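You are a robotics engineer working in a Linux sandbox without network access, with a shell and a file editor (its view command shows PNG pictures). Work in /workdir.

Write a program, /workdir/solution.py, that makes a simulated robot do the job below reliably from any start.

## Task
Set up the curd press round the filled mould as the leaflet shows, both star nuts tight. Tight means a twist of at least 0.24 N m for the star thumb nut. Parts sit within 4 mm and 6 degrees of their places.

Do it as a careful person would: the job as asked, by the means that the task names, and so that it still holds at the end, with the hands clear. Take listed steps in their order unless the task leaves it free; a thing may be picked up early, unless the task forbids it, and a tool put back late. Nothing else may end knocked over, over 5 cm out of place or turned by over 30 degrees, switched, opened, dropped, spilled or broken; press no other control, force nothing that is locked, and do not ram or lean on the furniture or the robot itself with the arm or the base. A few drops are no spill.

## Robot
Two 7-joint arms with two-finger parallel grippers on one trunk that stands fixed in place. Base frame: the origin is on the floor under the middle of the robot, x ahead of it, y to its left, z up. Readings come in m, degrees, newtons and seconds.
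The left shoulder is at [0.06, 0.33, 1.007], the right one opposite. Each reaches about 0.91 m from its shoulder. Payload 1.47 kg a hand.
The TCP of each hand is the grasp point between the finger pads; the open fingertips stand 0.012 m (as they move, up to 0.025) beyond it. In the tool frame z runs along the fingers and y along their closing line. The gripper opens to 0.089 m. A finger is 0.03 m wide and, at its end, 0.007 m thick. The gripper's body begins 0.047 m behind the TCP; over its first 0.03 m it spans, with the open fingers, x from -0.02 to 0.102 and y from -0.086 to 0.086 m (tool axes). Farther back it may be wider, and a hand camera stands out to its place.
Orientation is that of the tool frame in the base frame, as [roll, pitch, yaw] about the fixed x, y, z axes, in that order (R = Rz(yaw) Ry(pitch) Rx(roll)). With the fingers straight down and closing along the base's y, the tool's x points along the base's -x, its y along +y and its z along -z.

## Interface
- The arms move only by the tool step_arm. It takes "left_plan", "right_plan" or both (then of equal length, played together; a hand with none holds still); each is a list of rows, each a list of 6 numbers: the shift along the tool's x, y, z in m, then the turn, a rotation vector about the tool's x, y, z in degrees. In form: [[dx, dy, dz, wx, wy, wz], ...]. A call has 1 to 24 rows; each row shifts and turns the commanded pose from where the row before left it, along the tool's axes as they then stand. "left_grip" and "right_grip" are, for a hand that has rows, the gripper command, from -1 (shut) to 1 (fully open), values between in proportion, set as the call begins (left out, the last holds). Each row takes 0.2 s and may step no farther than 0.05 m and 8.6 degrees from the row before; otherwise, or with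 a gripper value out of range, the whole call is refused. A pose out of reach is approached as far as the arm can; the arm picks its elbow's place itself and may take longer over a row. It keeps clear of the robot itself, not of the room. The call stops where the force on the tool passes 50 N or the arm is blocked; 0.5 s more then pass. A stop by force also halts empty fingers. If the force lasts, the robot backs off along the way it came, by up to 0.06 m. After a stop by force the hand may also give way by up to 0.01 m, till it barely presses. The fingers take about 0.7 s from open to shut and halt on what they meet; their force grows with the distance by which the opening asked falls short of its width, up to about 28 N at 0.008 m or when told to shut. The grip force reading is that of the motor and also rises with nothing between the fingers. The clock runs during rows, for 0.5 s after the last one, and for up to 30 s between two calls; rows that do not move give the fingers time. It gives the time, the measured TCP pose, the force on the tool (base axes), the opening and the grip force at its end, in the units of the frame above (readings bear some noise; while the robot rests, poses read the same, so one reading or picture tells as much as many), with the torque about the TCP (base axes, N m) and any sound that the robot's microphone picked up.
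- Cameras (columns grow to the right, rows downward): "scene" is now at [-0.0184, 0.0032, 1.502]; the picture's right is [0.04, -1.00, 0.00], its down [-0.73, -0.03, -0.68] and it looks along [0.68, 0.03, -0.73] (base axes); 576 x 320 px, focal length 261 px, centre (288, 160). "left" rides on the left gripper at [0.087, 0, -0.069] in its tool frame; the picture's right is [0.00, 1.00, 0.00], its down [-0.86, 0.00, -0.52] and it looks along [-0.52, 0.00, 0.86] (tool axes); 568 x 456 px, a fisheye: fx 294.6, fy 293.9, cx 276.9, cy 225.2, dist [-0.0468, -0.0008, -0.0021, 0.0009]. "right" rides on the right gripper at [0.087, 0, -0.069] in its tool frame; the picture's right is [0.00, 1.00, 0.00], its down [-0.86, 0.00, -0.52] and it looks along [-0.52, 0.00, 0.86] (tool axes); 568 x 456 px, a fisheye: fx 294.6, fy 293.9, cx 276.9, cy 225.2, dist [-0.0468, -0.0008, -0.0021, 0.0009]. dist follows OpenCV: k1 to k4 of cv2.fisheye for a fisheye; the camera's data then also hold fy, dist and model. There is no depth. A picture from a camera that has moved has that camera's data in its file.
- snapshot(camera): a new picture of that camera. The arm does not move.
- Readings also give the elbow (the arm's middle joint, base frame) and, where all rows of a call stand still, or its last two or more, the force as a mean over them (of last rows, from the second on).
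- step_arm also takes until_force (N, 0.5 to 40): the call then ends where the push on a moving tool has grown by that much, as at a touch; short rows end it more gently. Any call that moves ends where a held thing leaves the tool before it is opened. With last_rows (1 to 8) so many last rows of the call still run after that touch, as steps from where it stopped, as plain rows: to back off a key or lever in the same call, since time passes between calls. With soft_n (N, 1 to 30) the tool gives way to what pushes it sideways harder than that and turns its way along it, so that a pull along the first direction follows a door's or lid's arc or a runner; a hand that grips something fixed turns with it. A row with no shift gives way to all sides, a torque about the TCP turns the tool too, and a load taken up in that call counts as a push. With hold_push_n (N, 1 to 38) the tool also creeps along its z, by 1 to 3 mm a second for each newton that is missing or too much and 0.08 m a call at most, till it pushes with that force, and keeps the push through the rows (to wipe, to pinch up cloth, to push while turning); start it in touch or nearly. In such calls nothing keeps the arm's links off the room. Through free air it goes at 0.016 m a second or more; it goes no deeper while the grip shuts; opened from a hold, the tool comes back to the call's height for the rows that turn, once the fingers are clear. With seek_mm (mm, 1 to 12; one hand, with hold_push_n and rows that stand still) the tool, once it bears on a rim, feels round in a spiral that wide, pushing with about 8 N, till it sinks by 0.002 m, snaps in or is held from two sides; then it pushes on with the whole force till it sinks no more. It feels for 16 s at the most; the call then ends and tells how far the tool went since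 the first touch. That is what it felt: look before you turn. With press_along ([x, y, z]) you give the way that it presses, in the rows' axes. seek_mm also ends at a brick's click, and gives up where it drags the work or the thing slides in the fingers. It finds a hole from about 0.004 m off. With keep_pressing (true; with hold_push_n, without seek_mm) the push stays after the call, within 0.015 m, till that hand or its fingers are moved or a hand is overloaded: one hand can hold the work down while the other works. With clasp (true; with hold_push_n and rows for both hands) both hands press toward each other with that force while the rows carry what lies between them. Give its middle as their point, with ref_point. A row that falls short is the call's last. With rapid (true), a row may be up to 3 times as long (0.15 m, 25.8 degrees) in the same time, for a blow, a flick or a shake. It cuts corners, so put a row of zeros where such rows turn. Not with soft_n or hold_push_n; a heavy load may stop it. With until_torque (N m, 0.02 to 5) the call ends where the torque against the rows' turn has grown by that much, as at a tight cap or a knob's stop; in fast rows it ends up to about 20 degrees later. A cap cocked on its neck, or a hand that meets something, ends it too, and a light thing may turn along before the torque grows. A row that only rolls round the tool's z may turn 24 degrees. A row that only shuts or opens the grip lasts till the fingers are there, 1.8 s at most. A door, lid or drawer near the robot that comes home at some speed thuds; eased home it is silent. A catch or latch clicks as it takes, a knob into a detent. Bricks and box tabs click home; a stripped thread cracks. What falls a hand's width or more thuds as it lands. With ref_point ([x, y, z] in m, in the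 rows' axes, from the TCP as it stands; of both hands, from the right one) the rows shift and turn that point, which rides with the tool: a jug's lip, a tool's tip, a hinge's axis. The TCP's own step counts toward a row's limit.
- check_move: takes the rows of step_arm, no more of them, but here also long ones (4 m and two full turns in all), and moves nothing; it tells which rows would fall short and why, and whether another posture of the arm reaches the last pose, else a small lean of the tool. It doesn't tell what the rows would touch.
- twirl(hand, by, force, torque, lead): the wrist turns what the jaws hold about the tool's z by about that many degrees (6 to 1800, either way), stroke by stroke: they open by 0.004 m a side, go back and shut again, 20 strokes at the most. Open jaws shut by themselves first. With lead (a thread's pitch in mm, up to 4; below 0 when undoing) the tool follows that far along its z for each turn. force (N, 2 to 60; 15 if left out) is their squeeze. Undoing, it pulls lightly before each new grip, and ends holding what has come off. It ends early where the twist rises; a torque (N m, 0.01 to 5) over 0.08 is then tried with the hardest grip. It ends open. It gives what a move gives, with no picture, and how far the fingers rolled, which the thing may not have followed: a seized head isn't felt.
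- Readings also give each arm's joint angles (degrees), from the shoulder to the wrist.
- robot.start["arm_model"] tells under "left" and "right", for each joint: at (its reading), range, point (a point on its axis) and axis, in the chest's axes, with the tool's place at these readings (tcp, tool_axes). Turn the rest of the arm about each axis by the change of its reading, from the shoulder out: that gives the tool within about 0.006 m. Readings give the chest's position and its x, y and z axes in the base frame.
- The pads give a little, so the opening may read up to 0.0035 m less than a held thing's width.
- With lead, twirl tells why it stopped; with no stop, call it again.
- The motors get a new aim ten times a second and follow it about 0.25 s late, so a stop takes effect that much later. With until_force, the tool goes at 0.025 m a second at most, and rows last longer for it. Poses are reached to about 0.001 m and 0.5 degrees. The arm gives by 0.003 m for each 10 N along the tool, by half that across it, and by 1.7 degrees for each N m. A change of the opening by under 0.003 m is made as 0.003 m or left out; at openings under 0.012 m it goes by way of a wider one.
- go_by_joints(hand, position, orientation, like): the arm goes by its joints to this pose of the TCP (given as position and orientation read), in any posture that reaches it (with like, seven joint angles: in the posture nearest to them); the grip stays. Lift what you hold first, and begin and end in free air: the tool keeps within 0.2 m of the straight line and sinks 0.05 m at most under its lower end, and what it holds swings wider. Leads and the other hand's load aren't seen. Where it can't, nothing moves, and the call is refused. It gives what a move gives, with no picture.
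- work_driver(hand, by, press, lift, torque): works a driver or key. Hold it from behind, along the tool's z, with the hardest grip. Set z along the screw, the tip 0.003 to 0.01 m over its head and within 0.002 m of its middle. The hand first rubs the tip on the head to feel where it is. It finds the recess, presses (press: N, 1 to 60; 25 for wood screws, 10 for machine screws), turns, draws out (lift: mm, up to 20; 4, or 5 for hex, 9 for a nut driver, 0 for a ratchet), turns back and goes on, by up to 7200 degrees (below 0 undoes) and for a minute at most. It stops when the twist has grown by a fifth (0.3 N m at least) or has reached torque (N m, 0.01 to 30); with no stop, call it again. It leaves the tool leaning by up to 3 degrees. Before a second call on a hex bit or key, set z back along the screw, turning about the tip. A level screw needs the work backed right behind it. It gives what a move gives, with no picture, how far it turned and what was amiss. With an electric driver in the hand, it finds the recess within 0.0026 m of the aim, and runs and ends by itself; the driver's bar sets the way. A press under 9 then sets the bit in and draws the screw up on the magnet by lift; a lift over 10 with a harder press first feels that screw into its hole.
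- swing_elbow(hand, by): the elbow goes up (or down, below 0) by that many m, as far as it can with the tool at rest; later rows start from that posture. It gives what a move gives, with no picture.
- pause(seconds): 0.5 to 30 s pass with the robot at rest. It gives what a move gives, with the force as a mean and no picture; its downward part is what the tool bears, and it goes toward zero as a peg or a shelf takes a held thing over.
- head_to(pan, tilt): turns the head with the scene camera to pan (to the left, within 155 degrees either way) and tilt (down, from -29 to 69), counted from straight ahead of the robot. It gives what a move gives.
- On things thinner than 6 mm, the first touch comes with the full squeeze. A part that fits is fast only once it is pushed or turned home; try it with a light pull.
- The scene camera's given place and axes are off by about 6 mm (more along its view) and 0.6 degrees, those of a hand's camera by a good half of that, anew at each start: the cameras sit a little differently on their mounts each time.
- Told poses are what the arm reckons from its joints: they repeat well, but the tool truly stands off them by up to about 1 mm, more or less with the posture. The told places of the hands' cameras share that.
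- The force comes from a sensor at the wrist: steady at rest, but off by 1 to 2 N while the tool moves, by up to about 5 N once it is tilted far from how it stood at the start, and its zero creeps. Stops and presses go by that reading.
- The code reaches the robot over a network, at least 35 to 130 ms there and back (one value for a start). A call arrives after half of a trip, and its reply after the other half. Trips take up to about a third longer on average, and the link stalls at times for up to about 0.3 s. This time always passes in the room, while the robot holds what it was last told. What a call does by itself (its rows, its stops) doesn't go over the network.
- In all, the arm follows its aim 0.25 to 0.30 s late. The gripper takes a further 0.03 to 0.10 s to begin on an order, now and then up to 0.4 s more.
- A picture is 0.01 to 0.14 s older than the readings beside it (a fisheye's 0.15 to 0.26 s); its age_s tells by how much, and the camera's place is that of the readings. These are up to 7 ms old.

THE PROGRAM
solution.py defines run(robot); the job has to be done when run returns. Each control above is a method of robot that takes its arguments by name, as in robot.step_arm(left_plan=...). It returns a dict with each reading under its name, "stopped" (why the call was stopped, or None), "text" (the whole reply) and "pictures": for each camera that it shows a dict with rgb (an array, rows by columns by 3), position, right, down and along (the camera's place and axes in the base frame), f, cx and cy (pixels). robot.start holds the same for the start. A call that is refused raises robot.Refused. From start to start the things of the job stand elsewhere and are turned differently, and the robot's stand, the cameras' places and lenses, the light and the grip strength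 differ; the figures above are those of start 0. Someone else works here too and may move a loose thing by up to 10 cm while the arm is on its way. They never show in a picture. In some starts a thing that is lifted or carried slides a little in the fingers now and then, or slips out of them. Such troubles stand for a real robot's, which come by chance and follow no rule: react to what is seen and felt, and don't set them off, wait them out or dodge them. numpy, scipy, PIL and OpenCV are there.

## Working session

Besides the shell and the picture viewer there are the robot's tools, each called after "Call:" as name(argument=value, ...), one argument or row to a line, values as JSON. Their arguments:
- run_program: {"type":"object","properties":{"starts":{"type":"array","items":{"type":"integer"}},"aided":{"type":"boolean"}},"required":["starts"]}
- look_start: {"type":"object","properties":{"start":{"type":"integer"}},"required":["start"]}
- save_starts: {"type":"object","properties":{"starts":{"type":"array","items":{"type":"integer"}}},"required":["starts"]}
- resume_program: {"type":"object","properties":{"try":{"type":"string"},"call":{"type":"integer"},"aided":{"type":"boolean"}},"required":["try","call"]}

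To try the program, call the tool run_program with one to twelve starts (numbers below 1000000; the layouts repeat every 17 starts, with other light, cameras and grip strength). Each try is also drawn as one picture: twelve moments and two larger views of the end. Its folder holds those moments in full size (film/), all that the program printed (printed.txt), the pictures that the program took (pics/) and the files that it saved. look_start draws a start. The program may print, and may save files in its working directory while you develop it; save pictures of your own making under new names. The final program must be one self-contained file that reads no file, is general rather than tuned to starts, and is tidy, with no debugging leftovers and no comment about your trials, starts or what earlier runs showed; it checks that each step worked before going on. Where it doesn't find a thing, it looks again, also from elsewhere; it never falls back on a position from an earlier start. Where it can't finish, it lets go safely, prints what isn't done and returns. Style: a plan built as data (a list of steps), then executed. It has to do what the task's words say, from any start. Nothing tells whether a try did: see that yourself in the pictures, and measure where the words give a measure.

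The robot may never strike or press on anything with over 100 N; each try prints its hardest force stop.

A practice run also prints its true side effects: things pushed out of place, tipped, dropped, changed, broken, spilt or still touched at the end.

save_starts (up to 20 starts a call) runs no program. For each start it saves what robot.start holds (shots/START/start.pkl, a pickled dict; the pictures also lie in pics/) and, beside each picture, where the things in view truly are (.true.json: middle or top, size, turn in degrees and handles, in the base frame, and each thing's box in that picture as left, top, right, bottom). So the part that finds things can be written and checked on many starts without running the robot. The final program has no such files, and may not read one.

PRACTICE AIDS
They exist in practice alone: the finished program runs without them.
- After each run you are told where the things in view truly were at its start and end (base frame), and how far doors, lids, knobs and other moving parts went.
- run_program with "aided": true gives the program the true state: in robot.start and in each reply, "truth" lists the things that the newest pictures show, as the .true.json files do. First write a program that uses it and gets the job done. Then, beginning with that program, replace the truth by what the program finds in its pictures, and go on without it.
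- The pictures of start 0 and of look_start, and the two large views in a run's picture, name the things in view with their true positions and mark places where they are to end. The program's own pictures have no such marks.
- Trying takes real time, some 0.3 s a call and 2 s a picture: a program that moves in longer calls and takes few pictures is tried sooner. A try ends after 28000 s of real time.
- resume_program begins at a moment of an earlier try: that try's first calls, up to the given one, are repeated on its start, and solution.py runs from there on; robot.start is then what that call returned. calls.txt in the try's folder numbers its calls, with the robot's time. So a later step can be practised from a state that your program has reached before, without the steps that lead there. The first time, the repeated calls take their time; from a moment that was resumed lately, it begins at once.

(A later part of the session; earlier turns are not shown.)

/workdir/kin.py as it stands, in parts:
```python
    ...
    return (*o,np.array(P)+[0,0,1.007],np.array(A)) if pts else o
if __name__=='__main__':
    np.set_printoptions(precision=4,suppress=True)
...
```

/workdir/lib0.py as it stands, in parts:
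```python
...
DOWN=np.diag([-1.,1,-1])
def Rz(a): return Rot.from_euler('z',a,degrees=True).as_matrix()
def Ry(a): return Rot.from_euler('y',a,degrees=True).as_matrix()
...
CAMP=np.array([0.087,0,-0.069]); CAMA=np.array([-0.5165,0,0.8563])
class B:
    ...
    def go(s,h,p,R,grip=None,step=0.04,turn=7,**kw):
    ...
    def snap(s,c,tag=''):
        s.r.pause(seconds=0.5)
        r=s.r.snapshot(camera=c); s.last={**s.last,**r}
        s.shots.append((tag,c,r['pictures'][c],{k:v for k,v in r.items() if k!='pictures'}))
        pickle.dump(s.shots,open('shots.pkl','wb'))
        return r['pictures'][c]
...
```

```bash
cd /workdir; cat >> lib0.py <<'E'
SH={'left':np.array([0.06,0.33,1.007]),'right':np.array([0.06,-0.33,1.007])}
def ori(heading,tilt=0,toward=None):
    """camera side points to heading; fingers lean by tilt toward azimuth `toward`"""
    R=Rz(heading+180)@DOWN
    if toward is None: toward=heading
    return Rz(toward)@Ry(-tilt)@Rz(-toward)@R
def az(h,p): return np.degrees(np.arctan2(p[1]-SH[h][1],p[0]-SH[h][0]))
def wrap(a): return (a+180)%360-180
def home(b,h,p,heading):
    a=az(h,p); sg=1 if h=='right' else -1
    like=[sg*a,0,0,100,0,80,-sg*wrap(heading-a)]
    b.last=b.r.go_by_joints(hand=h,position=list(map(float,p)),orientation=list(map(float,Rot.from_matrix(ori(heading)).as_euler('xyz',degrees=True))),like=list(map(float,like)))
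    print('home',h,b.last[h+'_joint angles'],b.last['time'],b.last['stopped'])
def look2(b,h,target,dist,R,tag=''):
    b.go(h,np.array(target)-R@CAMA*dist-R@CAMP,R); return b.snap(h,tag)
def grip(b,h,g,n=1):
    b.last=b.r.step_arm(**{h+'_plan':[[0]*6]*n,h+'_grip':g}); print('grip',g,b.last[h+'_opening'],b.last[h+'_grasp_force'],b.last[h+'_position'],b.last[h+'_force'],b.last['time'])
def T(b,name): return [t for t in b.r.start['truth'] if t['name']==name]
E
cat lib0.py > solution.py; cat >> solution.py <<'E'
def run(robot):
    b=B(robot)
    home(b,'left',[0.45,0.35,1.1],0)
    home(b,'right',[0.45,-0.3,1.1],0)
    b.snap('scene','scene')
    base=np.array(T(b,'press base')[0]['centre']); base[2]=0.78
    # orbit of the base
    for hd,tilt,p in [(0,0,[0.55,-0.1,1.05]),(0,20,[0.62,-0.02,1.02]),(70,0,[0.62,-0.05,1.0]),(140,0,[0.6,-0.03,1.0]),(60,15,[0.6,-0.15,1.0]),(-60,0,[0.6,-0.03,1.0]),(-120,0,[0.6,-0.1,1.0])]:
        b.go('right',p,ori(hd,tilt,30)); b.snap('right','base')
    b.go('right',[0.6,-0.3,1.0],ori(-60)); b.go('right',[0.6,-0.3,1.0],ori(0))
    for hd,p in [(0,[0.6,-0.3,0.9]),(0,[0.7,-0.35,0.86]),(90,[0.7,-0.35,0.86]),(90,[0.6,-0.3,0.84]),(0,[0.57,-0.31,0.82]),(-90,[0.6,-0.27,0.84]),(-90,[0.7,-0.3,0.86])]:
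        b.go('right',p,ori(hd)); b.snap('right','parts')
    b.go('right',[0.5,-0.3,1.1],ori(-90))
    b.go('right',[0.5,-0.15,1.1],ori(0))
    # left camera views the right gripper
    R=ori(0)
    Rl=ori(90,59,-90)
    look2(b,'left',[0.53,-0.15,1.15],0.32,Rl,'gr')
    b.go('right',[0.53,-0.15,1.1],ori(90)); b.snap('left','gr')
    grip(b,'right',-1); b.snap('left','gr'); b.snap('right','shut')
    grip(b,'right',-0.3); b.snap('left','gr'); b.snap('right','half')
    b.go('left',[0.45,0.35,1.1],ori(0))
    # drag test
    yaw=T(b,'press base')[0]['yaw']; u=Rz(yaw)@[1,0,0]
    rods=sorted([base+0.1*u,base-0.1*u],key=lambda p:np.linalg.norm(p-SH['right']))
    p=rods[0].copy(); a=az('right',p); R=ori(a,20)
    b.go('right',[p[0]-0.03,p[1],1.0],R); b.snap('right','rod')
    b.go('right',[p[0],p[1],0.97],R); b.snap('right','rod')
    b.go('right',[p[0],p[1],0.925],R,step=0.01); b.snap('right','rod')
    grip(b,'right',-1); b.snap('right','rod')
    for i in range(1,6):
        b.go('right',[p[0]-0.02*i,p[1],0.925],R,step=0.005); print(b.last['right_wrist_torque'])
    b.snap('scene','drag')
    grip(b,'right',0)
    b.go('right',[p[0]-0.1,p[1],1.05],R)
E
```

```text
(no output)
```

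Call:
run_program(
  starts=[0],
  aided=true,
)

```text
start 0: the program ran to its end; ended at 115 s after 88 calls; force stops 0; side effects: none; picture: runs/004_start0/film.png
truly, at the start (base frame, m): press base middle [0.733, 0.0, 0.854], turned -90.0 degrees; whey tray middle [0.605, 0.225, 0.769], turned -90.0 degrees; draining stand middle [0.736, 0.331, 0.772], turned 121.0 degrees; cheese mould middle [0.75, 0.198, 0.793], turned -90.0 degrees; follower disc middle [0.72, -0.305, 0.778], turned -90.0 degrees; pressure block middle [0.758, -0.411, 0.782], turned -167.0 degrees; cross bar middle [0.665, -0.228, 0.782], turned 0.0 degrees; brass collar middle [0.593, -0.01, 0.768], turned 34.0 degrees; brass collar middle [0.554, -0.284, 0.768], turned -16.0 degrees; star thumb nut middle [0.606, -0.338, 0.77], turned 175.0 degrees; star thumb nut middle [0.696, -0.413, 0.77], turned -20.0 degrees
truly, at the end (base frame, m): press base middle [0.679, -0.005, 0.854], turned -114.0 degrees; whey tray middle [0.605, 0.225, 0.769], turned -90.0 degrees; draining stand middle [0.736, 0.331, 0.772], turned 121.0 degrees; cheese mould middle [0.75, 0.198, 0.793], turned -90.0 degrees; follower disc middle [0.72, -0.305, 0.778], turned -90.0 degrees; pressure block middle [0.758, -0.411, 0.782], turned -167.0 degrees; cross bar middle [0.665, -0.228, 0.782], turned 0.0 degrees; brass collar middle [0.581, -0.004, 0.768], turned 25.0 degrees; brass collar middle [0.554, -0.284, 0.768], turned -16.0 degrees; star thumb nut middle [0.606, -0.338, 0.77], turned 175.0 degrees; star thumb nut middle [0.696, -0.413, 0.77], turned -20.0 degrees; dairy board middle [0.7, -0.02, 0.761], turned -90.0 degrees; curd press leaflet middle [0.975, -0.02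, 0.883], turned -90.0 degrees
.3, 39.6, -4.9, 78.5, 3.3, 62.2, 90.8] t 64.3 []
go right [ 0.5 -0.3  1.1] err mm [-2.2 -0.3 -0.8] deg [ 0.3 -0.4  0.1] F [-0.1, -0.3, 0.6] J [9.4, -7.8, -5.1, 103.9, -0.4, 83.5, 94.2] t 67.9 []
go right [ 0.5  -0.15  1.1 ] err mm [ 1.1 -0.2 -0.5] deg [-0.   0.4  0. ] F [-0.2, -0.1, 0.1] J [19.7, 0.2, 2.4, 94.8, 0.2, 85.3, 22.1] t 71.1 []
go left [0.53   0.0661 1.1885] err mm [ 1.7  0.5 -0.2] deg [ 0.1  0.3 -0.1] F [-0.2, 0.2, -0.2] J [3.1, -0.5, 4.7, 99.9, 60.0, 78.7, 86.0] t 74.7 []
go right [ 0.53 -0.15  1.1 ] err mm [-0.2  0.4 -0.3] deg [ 0.  -0.   0.3] F [-0.5, -0.1, 0.1] J [17.1, 5.5, 4.2, 88.6, -0.3, 85.9, -69.0] t 79.1 []
grip -1 0.0 18.7 [0.5297, -0.1496, 1.0996] [-0.5, -0.2, 0.0] 81.6
grip -0.3 0.0307 0.2 [0.5297, -0.1496, 1.0996] [-0.5, -0.2, 0.0] 84.9
go left [0.45 0.35 1.1 ] err mm [ 0.9  0.2 -0.2] deg [-0.1 -0.2 -0.3] F [-0.1, -0.1, -0.1] J [-1.8, -16.7, -1.1, 112.3, -0.2, 84.2, -3.1] t 90.9 []
go right [ 0.703 -0.1    1.   ] err mm [ 0.3 -1.4 -0.3] deg [-0.  -0.2 -0.3] F [-0.1, -0.5, 0.1] J [22.5, 26.4, -3.6, 83.1, 1.6, 50.3, 0.2] t 94.4 []
go right [ 0.733 -0.1    0.97 ] err mm [ 0.  -0.1  0.3] deg [0.1 0.1 0.3] F [-0.4, -0.1, 0.6] J [21.0, 34.0, -3.1, 76.1, 2.5, 50.0, -1.6] t 96.6 []
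go right [ 0.733 -0.1    0.925] err mm [-0.4  0.4  0.8] deg [0.1 0.1 0.3] F [-0.2, -0.7, 0.0] J [21.0, 35.8, -2.8, 80.5, 2.5, 43.8, -1.6] t 100.2 []
grip -1 0.0077 27.5 [0.7329, -0.1009, 0.926] [0.2, -2.8, 0.6] 102.3
go right [ 0.713 -0.1    0.925] err mm [ 1.5 -1.2  0.2] deg [-0.2 -0.1 -0. ] F [2.1, -4.7, 0.2] J [21.9, 32.0, -3.2, 86.7, 1.9, 41.3, -0.6] t 104.9 []
[0.08, -0.01, 0.01]
go right [ 0.693 -0.1    0.925] err mm [ 0.2 -0.4 -0.3] deg [-0.2 -0.1 -0.1] F [1.7, -4.9, 0.3] J [22.9, 28.1, -3.3, 92.9, 1.4, 39.0, 0.5] t 106.5 []
[0.01, 0.0, -0.01]
go right [ 0.673 -0.1    0.925] err mm [-0.9  0.9 -0.6] deg [ 0.1 -0.1  0.3] F [1.1, -3.6, 0.1] J [23.5, 24.5, -3.1, 98.6, 1.2, 36.9, 1.0] t 108.1 []
[-0.09, 0.0, 0.0]
go right [ 0.653 -0.1    0.925] err mm [-0.5  1.5 -0.9] deg [0.2 0.1 0.4] F [0.5, -2.5, 0.1] J [24.2, 21.2, -3.0, 103.5, 0.7, 35.3, 1.9] t 109.5 []
[0.0, -0.06, 0.06]
go right [ 0.633 -0.1    0.925] err mm [-0.1  1.8 -1.2] deg [0.2 0.1 0. ] F [0.6, 0.8, 0.1] J [25.2, 17.9, -3.1, 108.3, -0.1, 33.8, 3.6] t 110.9 []
[0.09, 0.01, 0.07]
grip 0 0.0442 0.0 [0.6324, -0.0997, 0.9264] [0.2, -0.6, -0.2] 113.2
go right [ 0.633 -0.1    1.05 ] err mm [-0.6  0.5 -1.5] deg [-0.3  0.  -0.1] F [-0.2, -0.5, -0.3] J [25.0, 11.9, -2.9, 95.4, -1.1, 52.8, 3.9] t 114.6 []
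```

```bash
cd /workdir; cat > mont.py <<'E'
import pickle,cv2,numpy as np,sys
def mont(ims,cols,out='v/a.png',scale=1.0,labels=None):
    h=max(i.shape[0] for i in ims);w=max(i.shape[1] for i in ims)
    rows=(len(ims)+cols-1)//cols;M=np.zeros((rows*h,cols*w,3),np.uint8)
    for k,i in enumerate(ims):
        y,x=k//cols*h,k%cols*w;M[y:y+i.shape[0],x:x+i.shape[1]]=i
        cv2.putText(M,str(labels[k] if labels else k),(x+4,y+18),0,0.6,(255,255,0),2)
    if scale!=1:M=cv2.resize(M,None,fx=scale,fy=scale,interpolation=cv2.INTER_CUBIC if scale>1 else cv2.INTER_AREA)
    cv2.imwrite(out,M[...,::-1])
if __name__=='__main__':
    S=pickle.load(open(sys.argv[1]+'/shots.pkl','rb'))
    idx=eval(sys.argv[2]);idx=list(idx)
    mont([S[i][2]['rgb'] for i in idx],int(sys.argv[3]),sys.argv[4] if len(sys.argv)>4 else 'v/a.png',float(sys.argv[5]) if len(sys.argv)>5 else 1,[f'{i} {S[i][0]}' for i in idx])
E
python3 mont.py runs/004_start0 "[1,2,3,4,9,10,11,12,13]" 3 v/a.png; python3 mont.py runs/004_start0 "[15,16,17,18,19,20,22,23,24]" 3 v/b.png
```

```text
(no output)
```

View /workdir/v/a.png

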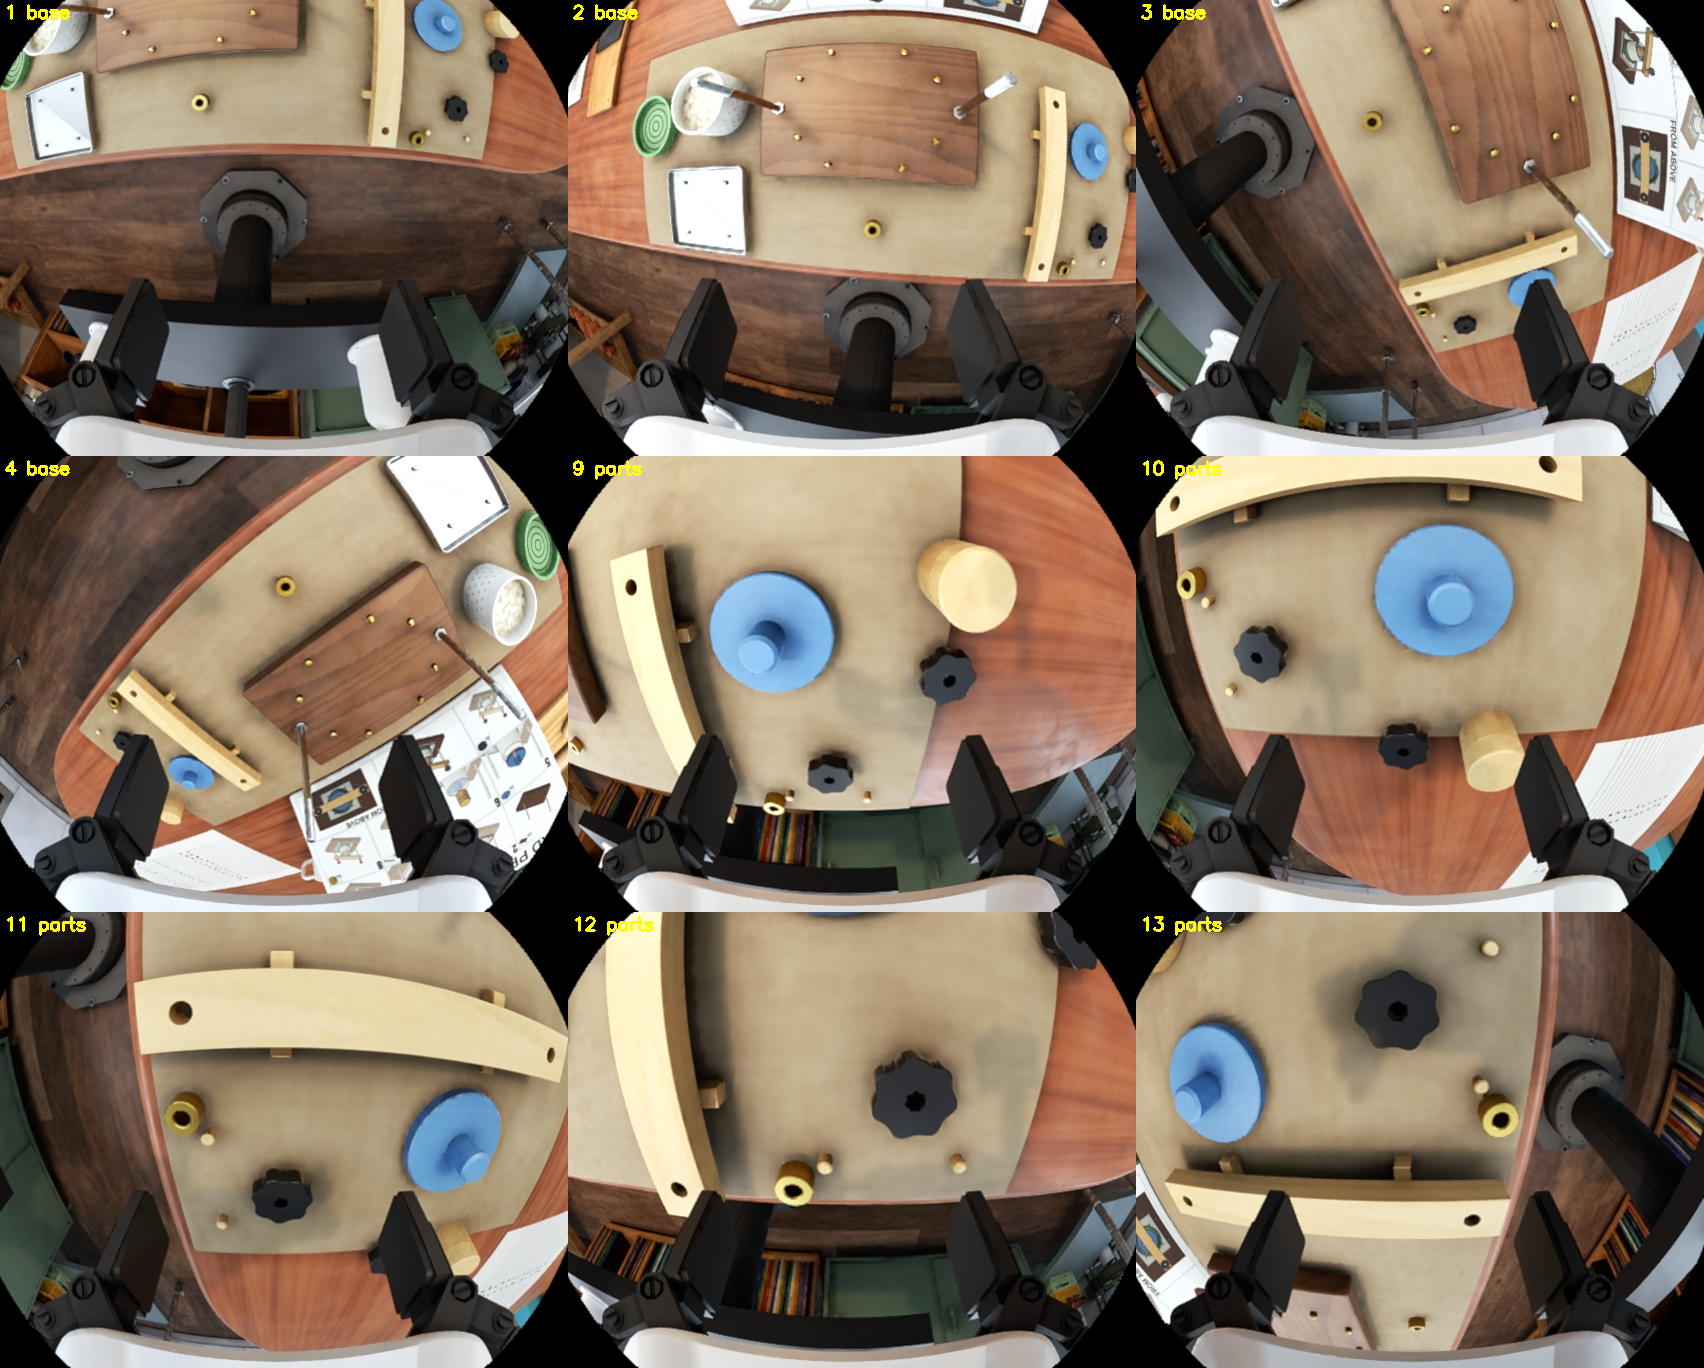

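View /workdir/v/b.png

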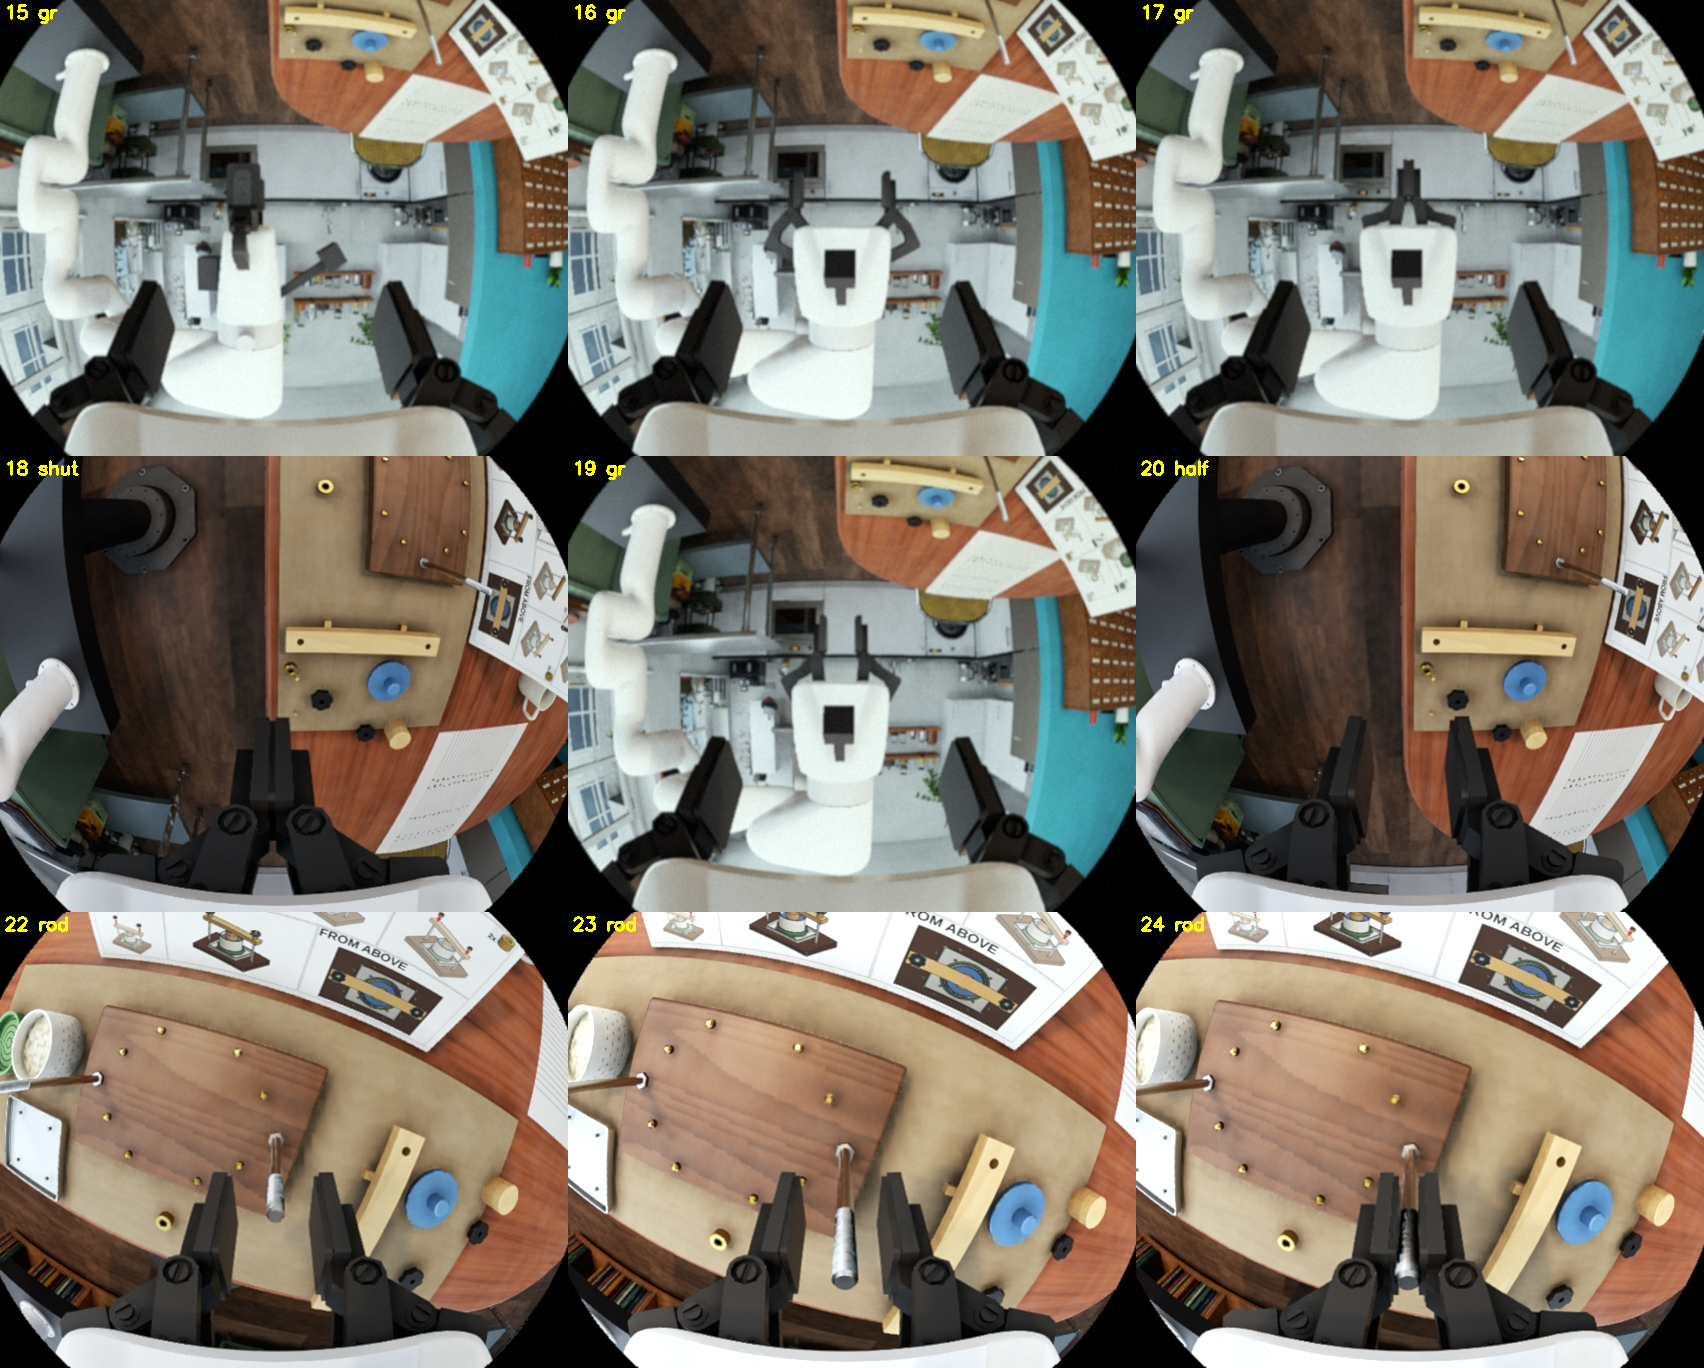

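```bash
cd /workdir; cat > cam0.py <<'E'
import numpy as np,cv2,pickle
from scipy.spatial.transform import Rotation as Rot
from scipy.optimize import least_squares
np.set_printoptions(precision=4,suppress=True,linewidth=160)
class Cam:
    def __init__(s,pic,corr=np.zeros(6)):
        s.pic=pic;s.rgb=pic['rgb']
        R=np.array([pic['right'],pic['down'],pic['along']],float).T
        U,_,V=np.linalg.svd(R);R=U@V
        s.p=np.array(pic['position'])+R@corr[:3];s.R=R@Rot.from_rotvec(corr[3:]).as_matrix()
        s.f=np.array([pic['f'],pic.get('fy',pic['f'])]);s.c=np.array([pic['cx'],pic['cy']]);s.k=pic.get('dist')
    def proj(s,P):
        q=(np.asarray(P,float)-s.p)@s.R
        if s.k is None: return q[...,:2]/q[...,2:]*s.f+s.c
        r=np.maximum(np.hypot(q[...,0],q[...,1]),1e-9);t=np.arctan2(r,q[...,2]);t2=t*t;k=s.k
        return q[...,:2]*(t*(1+t2*(k[0]+t2*(k[1]+t2*(k[2]+t2*k[3]))))/r)[...,None]*s.f+s.c
    def ray(s,uv):
        m=(np.asarray(uv,float)-s.c)/s.f
        if s.k is None: q=np.concatenate([m,np.ones(m.shape[:-1]+(1,))],-1)
        else:
            d=np.maximum(np.linalg.norm(m,axis=-1),1e-9);t=d.copy();k=s.k
            for _ in range(10): t2=t*t;t=d/(1+t2*(k[0]+t2*(k[1]+t2*(k[2]+t2*k[3]))))
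            q=np.concatenate([m*(np.sin(t)/d)[...,None],np.cos(t)[...,None]],-1)
        q=q@s.R.T;return q/np.linalg.norm(q,axis=-1,keepdims=True)
    def at(s,uv,z):
        d=s.ray(uv);return s.p+d*((z-s.p[2])/d[...,2])[...,None]
    def ortho(s,c,z,half,res,yaw=0):
        hx,hy=(half,half) if np.isscalar(half) else half
        a=np.arange(-hx,hx+1e-9,res);b=np.arange(-hy,hy+1e-9,res);A,Bb=np.meshgrid(a,-b)
        cs,sn=np.cos(np.radians(yaw)),np.sin(np.radians(yaw))
        P=np.stack([c[0]+A*cs-Bb*sn,c[1]+A*sn+Bb*cs,0*A+z],-1);uv=s.proj(P).astype(np.float32)
        return cv2.remap(s.rgb,uv[...,0],uv[...,1],cv2.INTER_CUBIC),P
def tri(cams,uvs):
    A=np.zeros((3,3));b=np.zeros(3)
    for c,u in zip(cams,uvs):
        d=c.ray(u);M=np.eye(3)-np.outer(d,d);A+=M;b+=M@c.p
    return np.linalg.solve(A,b)
def ba(pics,z=0.77,verbose=True):
    sift=cv2.SIFT_create(contrastThreshold=0.015);F=[]
    for p in pics:
        c=Cam(p);im,P=c.ortho([0.72,-0.02],z,(0.3,0.5),0.0007)
        k,d=sift.detectAndCompute(cv2.cvtColor(im,cv2.COLOR_RGB2GRAY),None)
        xy=np.array([q.pt for q in k]);W=np.c_[0.42+xy[:,0]*0.0007,0.48-xy[:,1]*0.0007,np.full(len(xy),z)]
        F.append((W,c.proj(W),d))
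    M=[]
    for i in range(len(F)):
        for j in range(i):
            for m,n in cv2.BFMatcher().knnMatch(F[i][2],F[j][2],k=2):
                if m.distance<0.75*n.distance and np.linalg.norm(F[i][0][m.queryIdx]-F[j][0][m.trainIdx])<0.04: M.append((i,j,*F[i][1][m.queryIdx],*F[j][1][m.trainIdx]))
    M=np.array(M);I=M[:,0].astype(int);J=M[:,1].astype(int)
    def res(x):
        C=[Cam(p,x) for p in pics];da=np.zeros((len(M),3));db=da.copy()
        for i,c in enumerate(C): da[I==i]=c.ray(M[I==i,2:4]);db[J==i]=c.ray(M[J==i,4:6])
        P=np.array([c.p for c in C]);n=np.cross(da,db);n/=np.linalg.norm(n,axis=1,keepdims=True)
        return np.r_[((P[I]-P[J])*n).sum(1)/0.0004,x[:3]/0.003,x[3:]/0.006]
    r=least_squares(res,np.zeros(6),loss='cauchy',x_scale=1e-3)
    if verbose: print(len(M),'mm',r.x[:3]*1e3,'deg',np.degrees(r.x[3:]),'med',np.median(abs(res(0*r.x)))*0.4,np.median(abs(r.fun))*0.4)
    return r.x
E
cat > t.py <<'E'
from cam0 import *
from mont import mont
S=pickle.load(open('runs/004_start0/shots.pkl','rb'))
x=ba([S[i][2] for i in list(range(1,15))+[18,21,22,23]])
ba([S[i][2] for i in range(1,8)]);ba([S[i][2] for i in range(8,15)])
np.save('v/corr004.npy',x)
C=[Cam(s[2],x) for s in S]
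mont([C[i].ortho([0.733,0],0.781,(0.14,0.1),0.0005,90)[0] for i in (2,3,4,5,6,7)],3)
E
python3 t.py
```

```text
4725 mm [1.6572 0.2275 7.0082] deg [-0.2272  0.1425 -0.0367] med 2.154194911158776 0.5593972557606345
1105 mm [ 1.8326 -0.1495  7.671 ] deg [-0.2318  0.1092  0.0049] med 3.6069075539511744 0.6224630113297411
236 mm [1.4654 2.9156 1.6603] deg [-0.2993  0.0903  0.1467] med 3.7461072427301922 0.8677218621141973
```

View /workdir/v/a.png

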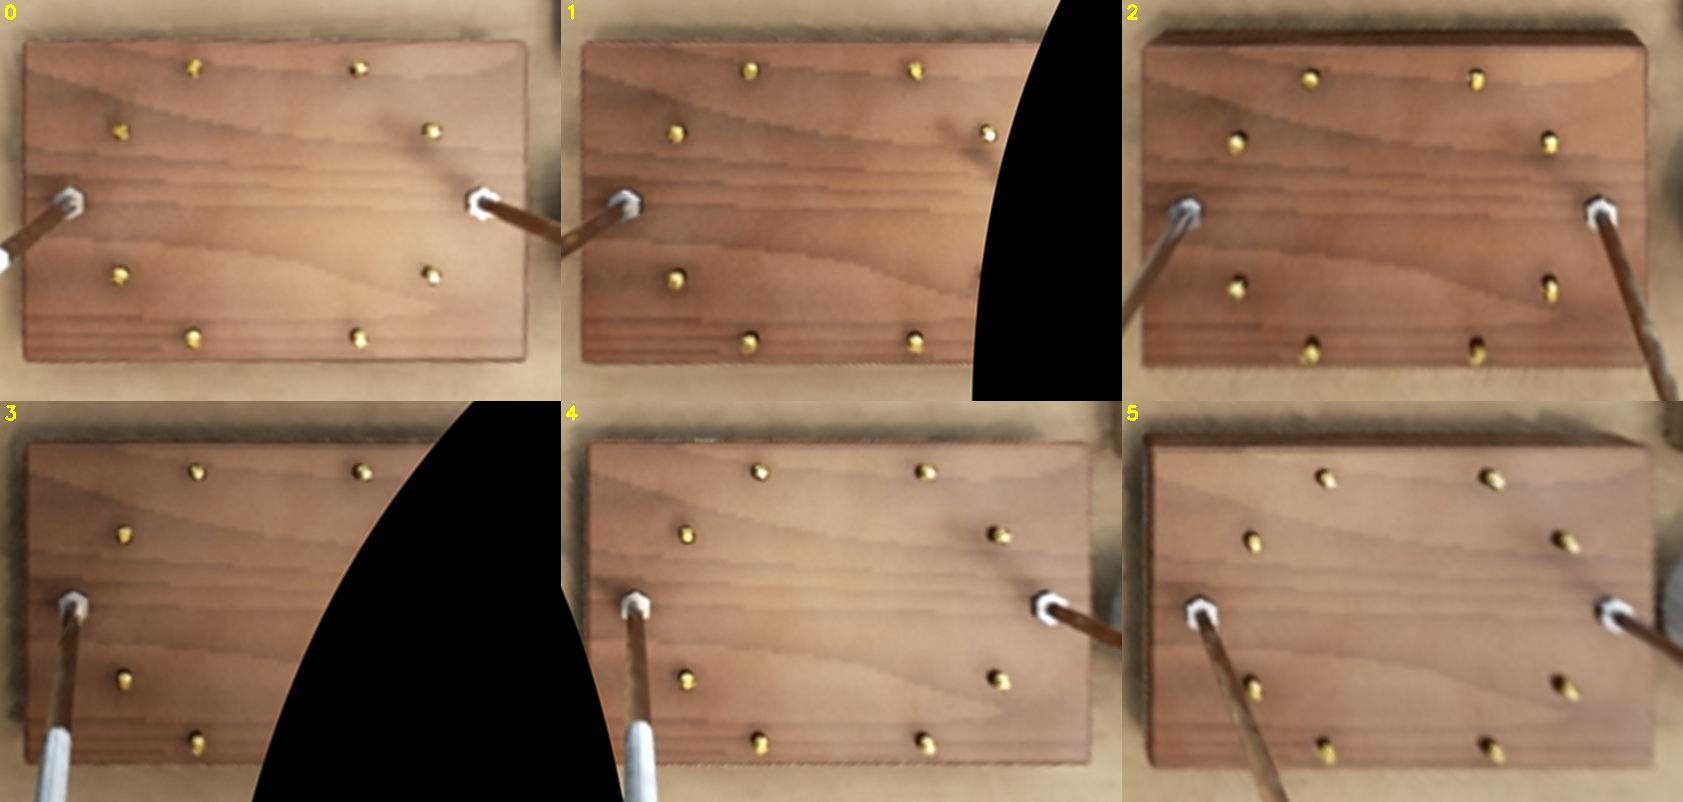

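```bash
cd /workdir; cat > t.py <<'E'
from cam0 import *
S=pickle.load(open('runs/004_start0/shots.pkl','rb'))
idx=list(range(1,15))+[18,21,22,23]
pics=[S[i][2] for i in idx];z=0.77
sift=cv2.SIFT_create(contrastThreshold=0.015);F=[]
for p in pics:
    c=Cam(p);im,P=c.ortho([0.72,-0.02],z,(0.3,0.5),0.0007)
    k,d=sift.detectAndCompute(cv2.cvtColor(im,cv2.COLOR_RGB2GRAY),None)
    xy=np.array([q.pt for q in k]);W=np.c_[0.42+xy[:,0]*0.0007,0.48-xy[:,1]*0.0007,np.full(len(xy),z)]
    F.append((W,c.proj(W),d))
M=[]
for i in range(len(F)):
    for j in range(i):
        for m,n in cv2.BFMatcher().knnMatch(F[i][2],F[j][2],k=2):
            if m.distance<0.7*n.distance and np.linalg.norm(F[i][0][m.queryIdx]-F[j][0][m.trainIdx])<0.025 and F[i][0][m.queryIdx][0]>0.53: M.append((i,j,*F[i][1][m.queryIdx],*F[j][1][m.trainIdx]))
M=np.array(M);I=M[:,0].astype(int);J=M[:,1].astype(int);N=len(pics)
def res(x,intr,pv):
    C=[]
    for i,p in enumerate(pics):
        c=Cam(p,x[:6])
        if intr: c.f=c.f*(1+x[6]);c.c=c.c+x[7:9]*300;c.k=c.k+[x[9],0,0,0]
        if pv: d=x[10+6*i:16+6*i];c.p=c.p+d[:3];c.R=Rot.from_rotvec(d[3:]).as_matrix()@c.R
        C.append(c)
    da=np.zeros((len(M),3));db=da.copy()
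    for i,c in enumerate(C): da[I==i]=c.ray(M[I==i,2:4]);db[J==i]=c.ray(M[J==i,4:6])
    P=np.array([c.p for c in C]);n=np.cross(da,db);n/=np.linalg.norm(n,axis=1,keepdims=True)
    return np.r_[((P[I]-P[J])*n).sum(1)/0.0004,x[:3]/0.003,x[3:6]/0.006,x[6:10]/0.03,x[10:]/np.tile([.0007]*3+[.003]*3,(len(x)-10)//6)]
for intr,pv in((0,0),(1,0),(0,1),(1,1)):
    r=least_squares(res,np.zeros(10+6*N*pv),loss='cauchy',x_scale=1e-3,args=(intr,pv),max_nfev=15)
    print(intr,pv,len(M),'mm',r.x[:3]*1e3,'deg',np.degrees(r.x[3:6]),'intr',r.x[6],r.x[7:9]*300,r.x[9],'med',np.median(abs(r.fun[:len(M)]))*0.4)
    if pv and not intr:
        for i in range(N): d=r.x[10+6*i:16+6*i];print(idx[i],(I==i).sum()+(J==i).sum(),np.round(d[:3]*1e3,1),np.round(np.degrees(d[3:]),2),S[idx[i]][3]['right_joint angles'])
for i in idx:
    st=S[i][3];p=S[i][2];R=Rot.from_euler('xyz',st['right_orientation'],degrees=True).as_matrix()
    print(i,R.T@(p['position']-st['right_position']),R.T@p['along'],R.T@p['right'],p['age_s'])
E
python3 t.py
```

```text
0 0 3307 mm [1.7473 0.2425 7.0314] deg [-0.2244  0.1326 -0.04  ] intr 0.0 [0. 0.] 0.0 med 0.46110937667837026
1 0 3307 mm [1.527  0.4441 6.3333] deg [-0.2998  0.3991 -0.0134] intr 0.0018994719044201078 [1.1052 0.4992] -0.00035333772804835566 med 0.45482235272299026
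0 1 3307 mm [1.3404 1.7682 4.8067] deg [-0.2623  0.1874 -0.1218] intr -4.0724224980485247e-19 [-0. -0.] 8.400191560695167e-19 med 0.3707216707147763Traceback (most recent call last):
  File "/workdir/t.py", line 32, in <module>
    for i in range(N): d=r.x[10+6*i:16+6*i];print(idx[i],(I==i).sum()+(J==i).sum(),np.round(d[:3]*1e3,1),np.round(np.degrees(d[3:]),2),S[idx[i]][3]['right_joint angles'])
                                                                                                                                       ~~~~~~~~~~~~^^^^^^^^^^^^^^^^^^^^^^
KeyError: 'right_joint angles'
```

```bash
cd /workdir; sed -i "s/{k:v for k,v in r.items() if k!='pictures'}/{k:v for k,v in s.last.items() if k!='pictures'}/" lib0.py; sed -i "s/,S\[idx\[i\]\]\[3\]\['right_joint angles'\]//; /^for i in idx:/,\$d; s/((0,0),(1,0),(0,1),(1,1))/((0,1),(1,1))/; s/max_nfev=15/max_nfev=40/" t.py; cat >> t.py <<'E'
print(S[3][3])
E
python3 t.py; grep -n "^go right" runs/004_start0/printed.txt | head -16 | cut -c1-170
```

```text
0 1 3307 mm [1.3428 1.7819 4.7865] deg [-0.2625  0.187  -0.1217] intr -5.659924613948258e-20 [0. 0.] -9.892643351295536e-20 med 0.37095946101716515
1 354 [-0.2  0.  -0.1] [-0.04 -0.06 -0.04]
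2 457 [ 0.7 -0.4 -0.7] [ 0.04  0.08 -0.01]
3 464 [-0.2 -0.6 -1.2] [-0.05 -0.02 -0.04]
4 371 [ 0.5 -0.8 -0.7] [ 0.03  0.03 -0.01]
5 530 [ 1.   0.5 -0. ] [-0.02  0.01 -0.02]
6 370 [-0.4 -1.3 -0.8] [ 0.1  -0.02  0.06]
7 232 [ 0.3 -0.7  0.2] [0.05 0.14 0.07]
8 97 [ 0.3 -0.3  0.4] [ 0.2   0.01 -0.  ]
9 55 [-0.5  1.   0.1] [-0.03  0.05  0.09]
10 120 [-0.4  1.   1.1] [ 0.07 -0.08  0.07]
11 116 [-0.1  0.   1.3] [ 0.25 -0.04  0.06]
12 77 [0.1 0.4 0.2] [-0.25 -0.07 -0.16]
13 33 [ 0.1  0.2 -0.1] [-0.07 -0.06  0.  ]
14 66 [-0.4  0.3  0.7] [ 0.05 -0.01  0.01]
18 470 [ 0.5  0.5 -1.1] [-0.06 -0.01  0.03]
21 1048 [-0.3  0.1 -0.1] [ 0.02  0.01 -0.02]
22 1014 [-0.2 -0.2 -0.1] [0.06 0.03 0.  ]
23 740 [ 0.1 -0.1  0.4] [ 0.07  0.11 -0.  ]
1 1 3307 mm [1.3666 2.6455 3.2825] deg [-0.4569  0.3139 -0.0939] intr 0.004742397726382645 [0.4334 1.0696] -0.0010392211928834571 med 0.36405188376870123
{'stopped': None, 'text': 'taken', 'taken': '', 'truth': [{'name': 'press base', 'centre': [0.733, 0.0, 0.854], 'size': [0.25, 0.16, 0.186], 'yaw': -90.0, 'tilt': 0, 'foot_top_z': [0.761, 0.947]}, {'name': 'whey tray', 'centre': [0.605, 0.225, 0.769], 'size': [0.14, 0.12, 0.016], 'yaw': -90.0, 'tilt': 0, 'foot_top_z': [0.761, 0.777]}, {'name': 'draining stand', 'centre': [0.736, 0.331, 0.772], 'size': [0.099, 0.099, 0.022], 'yaw': 121.0, 'tilt': 0, 'foot_top_z': [0.761, 0.783]}, {'name': 'cheese mould', 'centre': [0.75, 0.198, 0.793], 'size': [0.085, 0.085, 0.065], 'yaw': -90.0, 'tilt': 0, 'foot_top_z': [0.761, 0.826]}, {'name': 'follower disc', 'centre': [0.72, -0.305, 0.778], 'size': [0.076, 0.076, 0.034], 'yaw': -90.0, 'tilt': 0, 'foot_top_z': [0.761, 0.795]}, {'name': 'pressure block', 'centre': [0.758, -0.411, 0.782], 'size': [0.042, 0.042, 0.042], 'yaw': -167.0, 'tilt': 0, 'foot_top_z': [0.761, 0.803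]}, {'name': 'cross bar', 'centre': [0.665, -0.228, 0.782], 'size': [0.24, 0.032, 0.018], 'yaw': 0.0, 'tilt': 0, 'foot_top_z': [0.773, 0.791]}, {'name': 'brass collar', 'centre': [0.593, -0.01, 0.768], 'size': [0.018, 0.018, 0.014], 'yaw': 34.0, 'tilt': 0, 'foot_top_z': [0.761, 0.775]}, {'name': 'brass collar', 'centre': [0.554, -0.284, 0.768], 'size': [0.018, 0.018, 0.014], 'yaw': -16.0, 'tilt': 0, 'foot_top_z': [0.761, 0.775]}, {'name': 'star thumb nut', 'centre': [0.606, -0.338, 0.77], 'size': [0.036, 0.036, 0.018], 'yaw': 175.0, 'tilt': 0, 'foot_top_z': [0.761, 0.779]}, {'name': 'star thumb nut', 'centre': [0.696, -0.413, 0.77], 'size': [0.036, 0.036, 0.018], 'yaw': -20.0, 'tilt': 0, 'foot_top_z': [0.761, 0.779]}, {'name': 'dairy board', 'centre': [0.7, -0.02, 0.761], 'size': [0.79, 0.33, 0.023], 'yaw': -90.0, 'tilt': 0, 'foot_top_z': [0.75, 0.773]}, {'name': 'curd press leaflet', 'centre': [0.975, -0.02, 0.883], 'size': [0.42, 0.193, 0.265], 'yaw': -90.0, 'tilt': 0, 'foot_top_z': [0.75, 1.015]}]}
3:go right [ 0.55 -0.1   1.05] err mm [ 0.7 -1.3  1.8] deg [ 0.2  0.2 -0.1] F [-0.1, -0.4, 0.0] J [14.8, 12.7, 11.7, 87.5, -2.4, 80.1, 26.7] t 10.8 []
4:go right [ 0.62 -0.02  1.02] err mm [-0.2  0.9 -0.7] deg [ 0.1 -0.1 -0.1] F [-0.1, -0.2, 0.2] J [18.0, 17.4, 12.7, 93.3, -4.7, 49.7, 31.9] t 14.0 []
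5:go right [ 0.62 -0.05  1.  ] err mm [ 0.7 -0.1  0.3] deg [ 0.1 -0.   0.2] F [0.2, -0.3, 0.5] J [12.9, 33.3, 20.9, 67.5, -11.4, 81.0, -37.7] t 17.9 []
6:go right [ 0.6  -0.03  1.  ] err mm [-0.7  0.1 -0.4] deg [-0.1 -0.   0.2] F [0.0, -0.6, 0.2] J [7.5, 33.1, 32.6, 70.9, -17.4, 80.9, -101.6] t 21.7 []
7:go right [ 0.6  -0.15  1.  ] err mm [-0.9 -0.3  0.3] deg [ 0.  -0.1 -0.1] F [-0.2, -0.3, -0.1] J [-3.7, 7.6, 22.2, 107.5, 0.3, 50.7, -42.1] t 26.0 []
8:go right [ 0.6  -0.03  1.  ] err mm [ 0.6  0.1 -0.3] deg [ 0.1 -0.  -0.2] F [-0.6, -0.4, 0.1] J [21.8, 30.1, 10.5, 71.2, -5.2, 79.1, 92.1] t 31.5 []
9:go right [ 0.6 -0.1  1. ] err mm [0.2 0.3 0.4] deg [-0.2 -0.1  0.1] F [-0.3, -0.2, 0.5] J [23.3, 22.4, -0.1, 82.1, -0.2, 75.5, 143.1] t 35.1 []
10:go right [ 0.6 -0.3  1. ] err mm [-0.2  0.  -0.2] deg [-0.4  0.   0.2] F [0.0, -0.2, 0.2] J [4.3, 12.6, -1.1, 95.8, -0.1, 71.6, 63.0] t 38.9 []
11:go right [ 0.6 -0.3  1. ] err mm [ 0.  -0.9 -0.1] deg [ 0.1  0.1 -0.4] F [-0.3, -0.2, -0.3] J [-0.3, 12.7, 3.8, 95.6, -0.8, 71.8, 4.1] t 41.3 []
12:go right [ 0.6 -0.3  0.9] err mm [0.4 1.  0.8] deg [ 0.1 -0.   0. ] F [0.3, 0.0, 0.2] J [-3.6, 17.3, 7.6, 106.3, -2.7, 56.6, 5.1] t 42.5 []
13:go right [ 0.7  -0.35  0.86] err mm [0.  1.2 0.1] deg [ 0. -0.  0.] F [-0.2, -0.3, 0.1] J [-5.5, 39.3, 5.3, 79.1, -3.8, 61.8, 0.4] t 45.7 []
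14:go right [ 0.7  -0.35  0.86] err mm [-0.5 -0.7 -0.6] deg [ 0.   0.  -0.1] F [-0.3, -0.4, -0.1] J [-16.8, 41.0, 21.2, 78.9, -15.4, 62.8, -83.3] t 50.0 []
15:go right [ 0.6  -0.3   0.84] err mm [ 0.6 -0.7 -0.4] deg [-0.  -0.1  0. ] F [0.1, -0.5, -0.2] J [-19.0, 24.1, 24.2, 109.7, -12.9, 48.7, -78.1] t 53.2 []
16:go right [ 0.57 -0.31  0.82] err mm [-0.7  0.5  0.3] deg [0.3 0.2 0.2] F [-0.3, -0.2, 0.5] J [-6.7, 19.3, 9.3, 118.3, -4.1, 42.9, 5.0] t 57.6 []
17:go right [ 0.6  -0.27  0.84] err mm [ 0.7 -0.5 -0.4] deg [-0.2  0.1 -0. ] F [-0.2, -0.5, 0.1] J [10.3, 22.7, -4.4, 109.2, 1.9, 48.3, 95.0] t 61.9 []
18:go right [ 0.7  -0.3   0.86] err mm [ 0.1  0.6 -0.2] deg [-0.2  0.2  0.1] F [0.2, -0.4, 0.5] J [6.3, 39.6, -4.9, 78.5, 3.3, 62.2, 90.8] t 64.3 []
```

```bash
cd /workdir; cat > t.py <<'E'
from cam0 import *
from mont import mont
ims=[];lab=[]
for s in range(17):
    st=pickle.load(open(f'shots/{s}/start.pkl','rb'));o=[]
    for c in('left','right','scene'):
        im=st['pictures'][c]['rgb'];g=cv2.cvtColor(im,cv2.COLOR_RGB2GRAY).astype(np.float32)
        a=cv2.GaussianBlur(g,(0,0),0.7);b=cv2.GaussianBlur(g,(0,0),2)
        e=lambda x:np.percentile(np.hypot(*np.gradient(x)),99.5)
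        o.append((round(float(e(a)/e(b)),2),round(float(np.median(abs(g-cv2.GaussianBlur(g,(0,0),1)))),1),im[440,250:300].mean(0).astype(int).tolist() if c!='scene' else ''))
        if c!='scene' and s<6: ims.append(im[250:,:]);lab.append(f'{s}{c}')
    print(s,o)
mont(ims,3,labels=lab)
E
python3 t.py
```

```text
0 [(1.58, 1.1, [217, 233, 232]), (1.78, 0.9, [179, 170, 172]), (2.14, 1.4, '')]
1 [(1.61, 0.7, [230, 223, 221]), (1.83, 1.1, [179, 179, 179]), (2.33, 1.3, '')]
2 [(2.03, 1.6, [246, 247, 247]), (1.68, 0.9, [197, 206, 212]), (2.24, 1.0, '')]
3 [(1.94, 1.6, [208, 216, 224]), (1.69, 1.1, [175, 176, 184]), (2.32, 1.2, '')]
4 [(1.76, 0.9, [235, 235, 237]), (1.85, 0.8, [182, 185, 190]), (2.06, 1.5, '')]
5 [(1.89, 1.0, [228, 230, 229]), (1.6, 0.8, [253, 254, 254]), (2.17, 1.8, '')]
6 [(1.96, 0.9, [254, 254, 254]), (1.75, 1.5, [215, 216, 218]), (2.16, 1.1, '')]
7 [(1.68, 0.7, [227, 232, 235]), (1.8, 1.1, [208, 215, 227]), (2.37, 1.4, '')]
8 [(1.89, 1.1, [250, 252, 252]), (1.87, 0.9, [223, 222, 216]), (2.13, 1.7, '')]
9 [(1.85, 1.4, [234, 235, 237]), (1.51, 1.2, [236, 240, 245]), (2.31, 1.7, '')]
10 [(1.94, 1.2, [220, 217, 212]), (1.76, 1.0, [232, 235, 238]), (2.08, 1.4, '')]
11 [(1.68, 0.8, [181, 186, 191]), (1.67, 1.2, [209, 239, 254]), (2.34, 1.7, '')]
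12 [(1.75, 0.7, [196, 183, 176]), (1.67, 1.0, [234, 238, 247]), (2.29, 1.2, '')]
13 [(1.89, 0.8, [180, 178, 172]), (1.72, 1.0, [216, 217, 219]), (2.35, 2.0, '')]
14 [(1.75, 1.2, [234, 234, 234]), (2.0, 0.9, [146, 140, 134]), (2.41, 2.0, '')]
15 [(1.91, 1.3, [225, 224, 225]), (2.01, 1.3, [221, 210, 201]), (2.06, 1.1, '')]
16 [(1.84, 1.1, [243, 238, 228]), (1.86, 1.5, [245, 251, 254]), (2.09, 1.4, '')]
```

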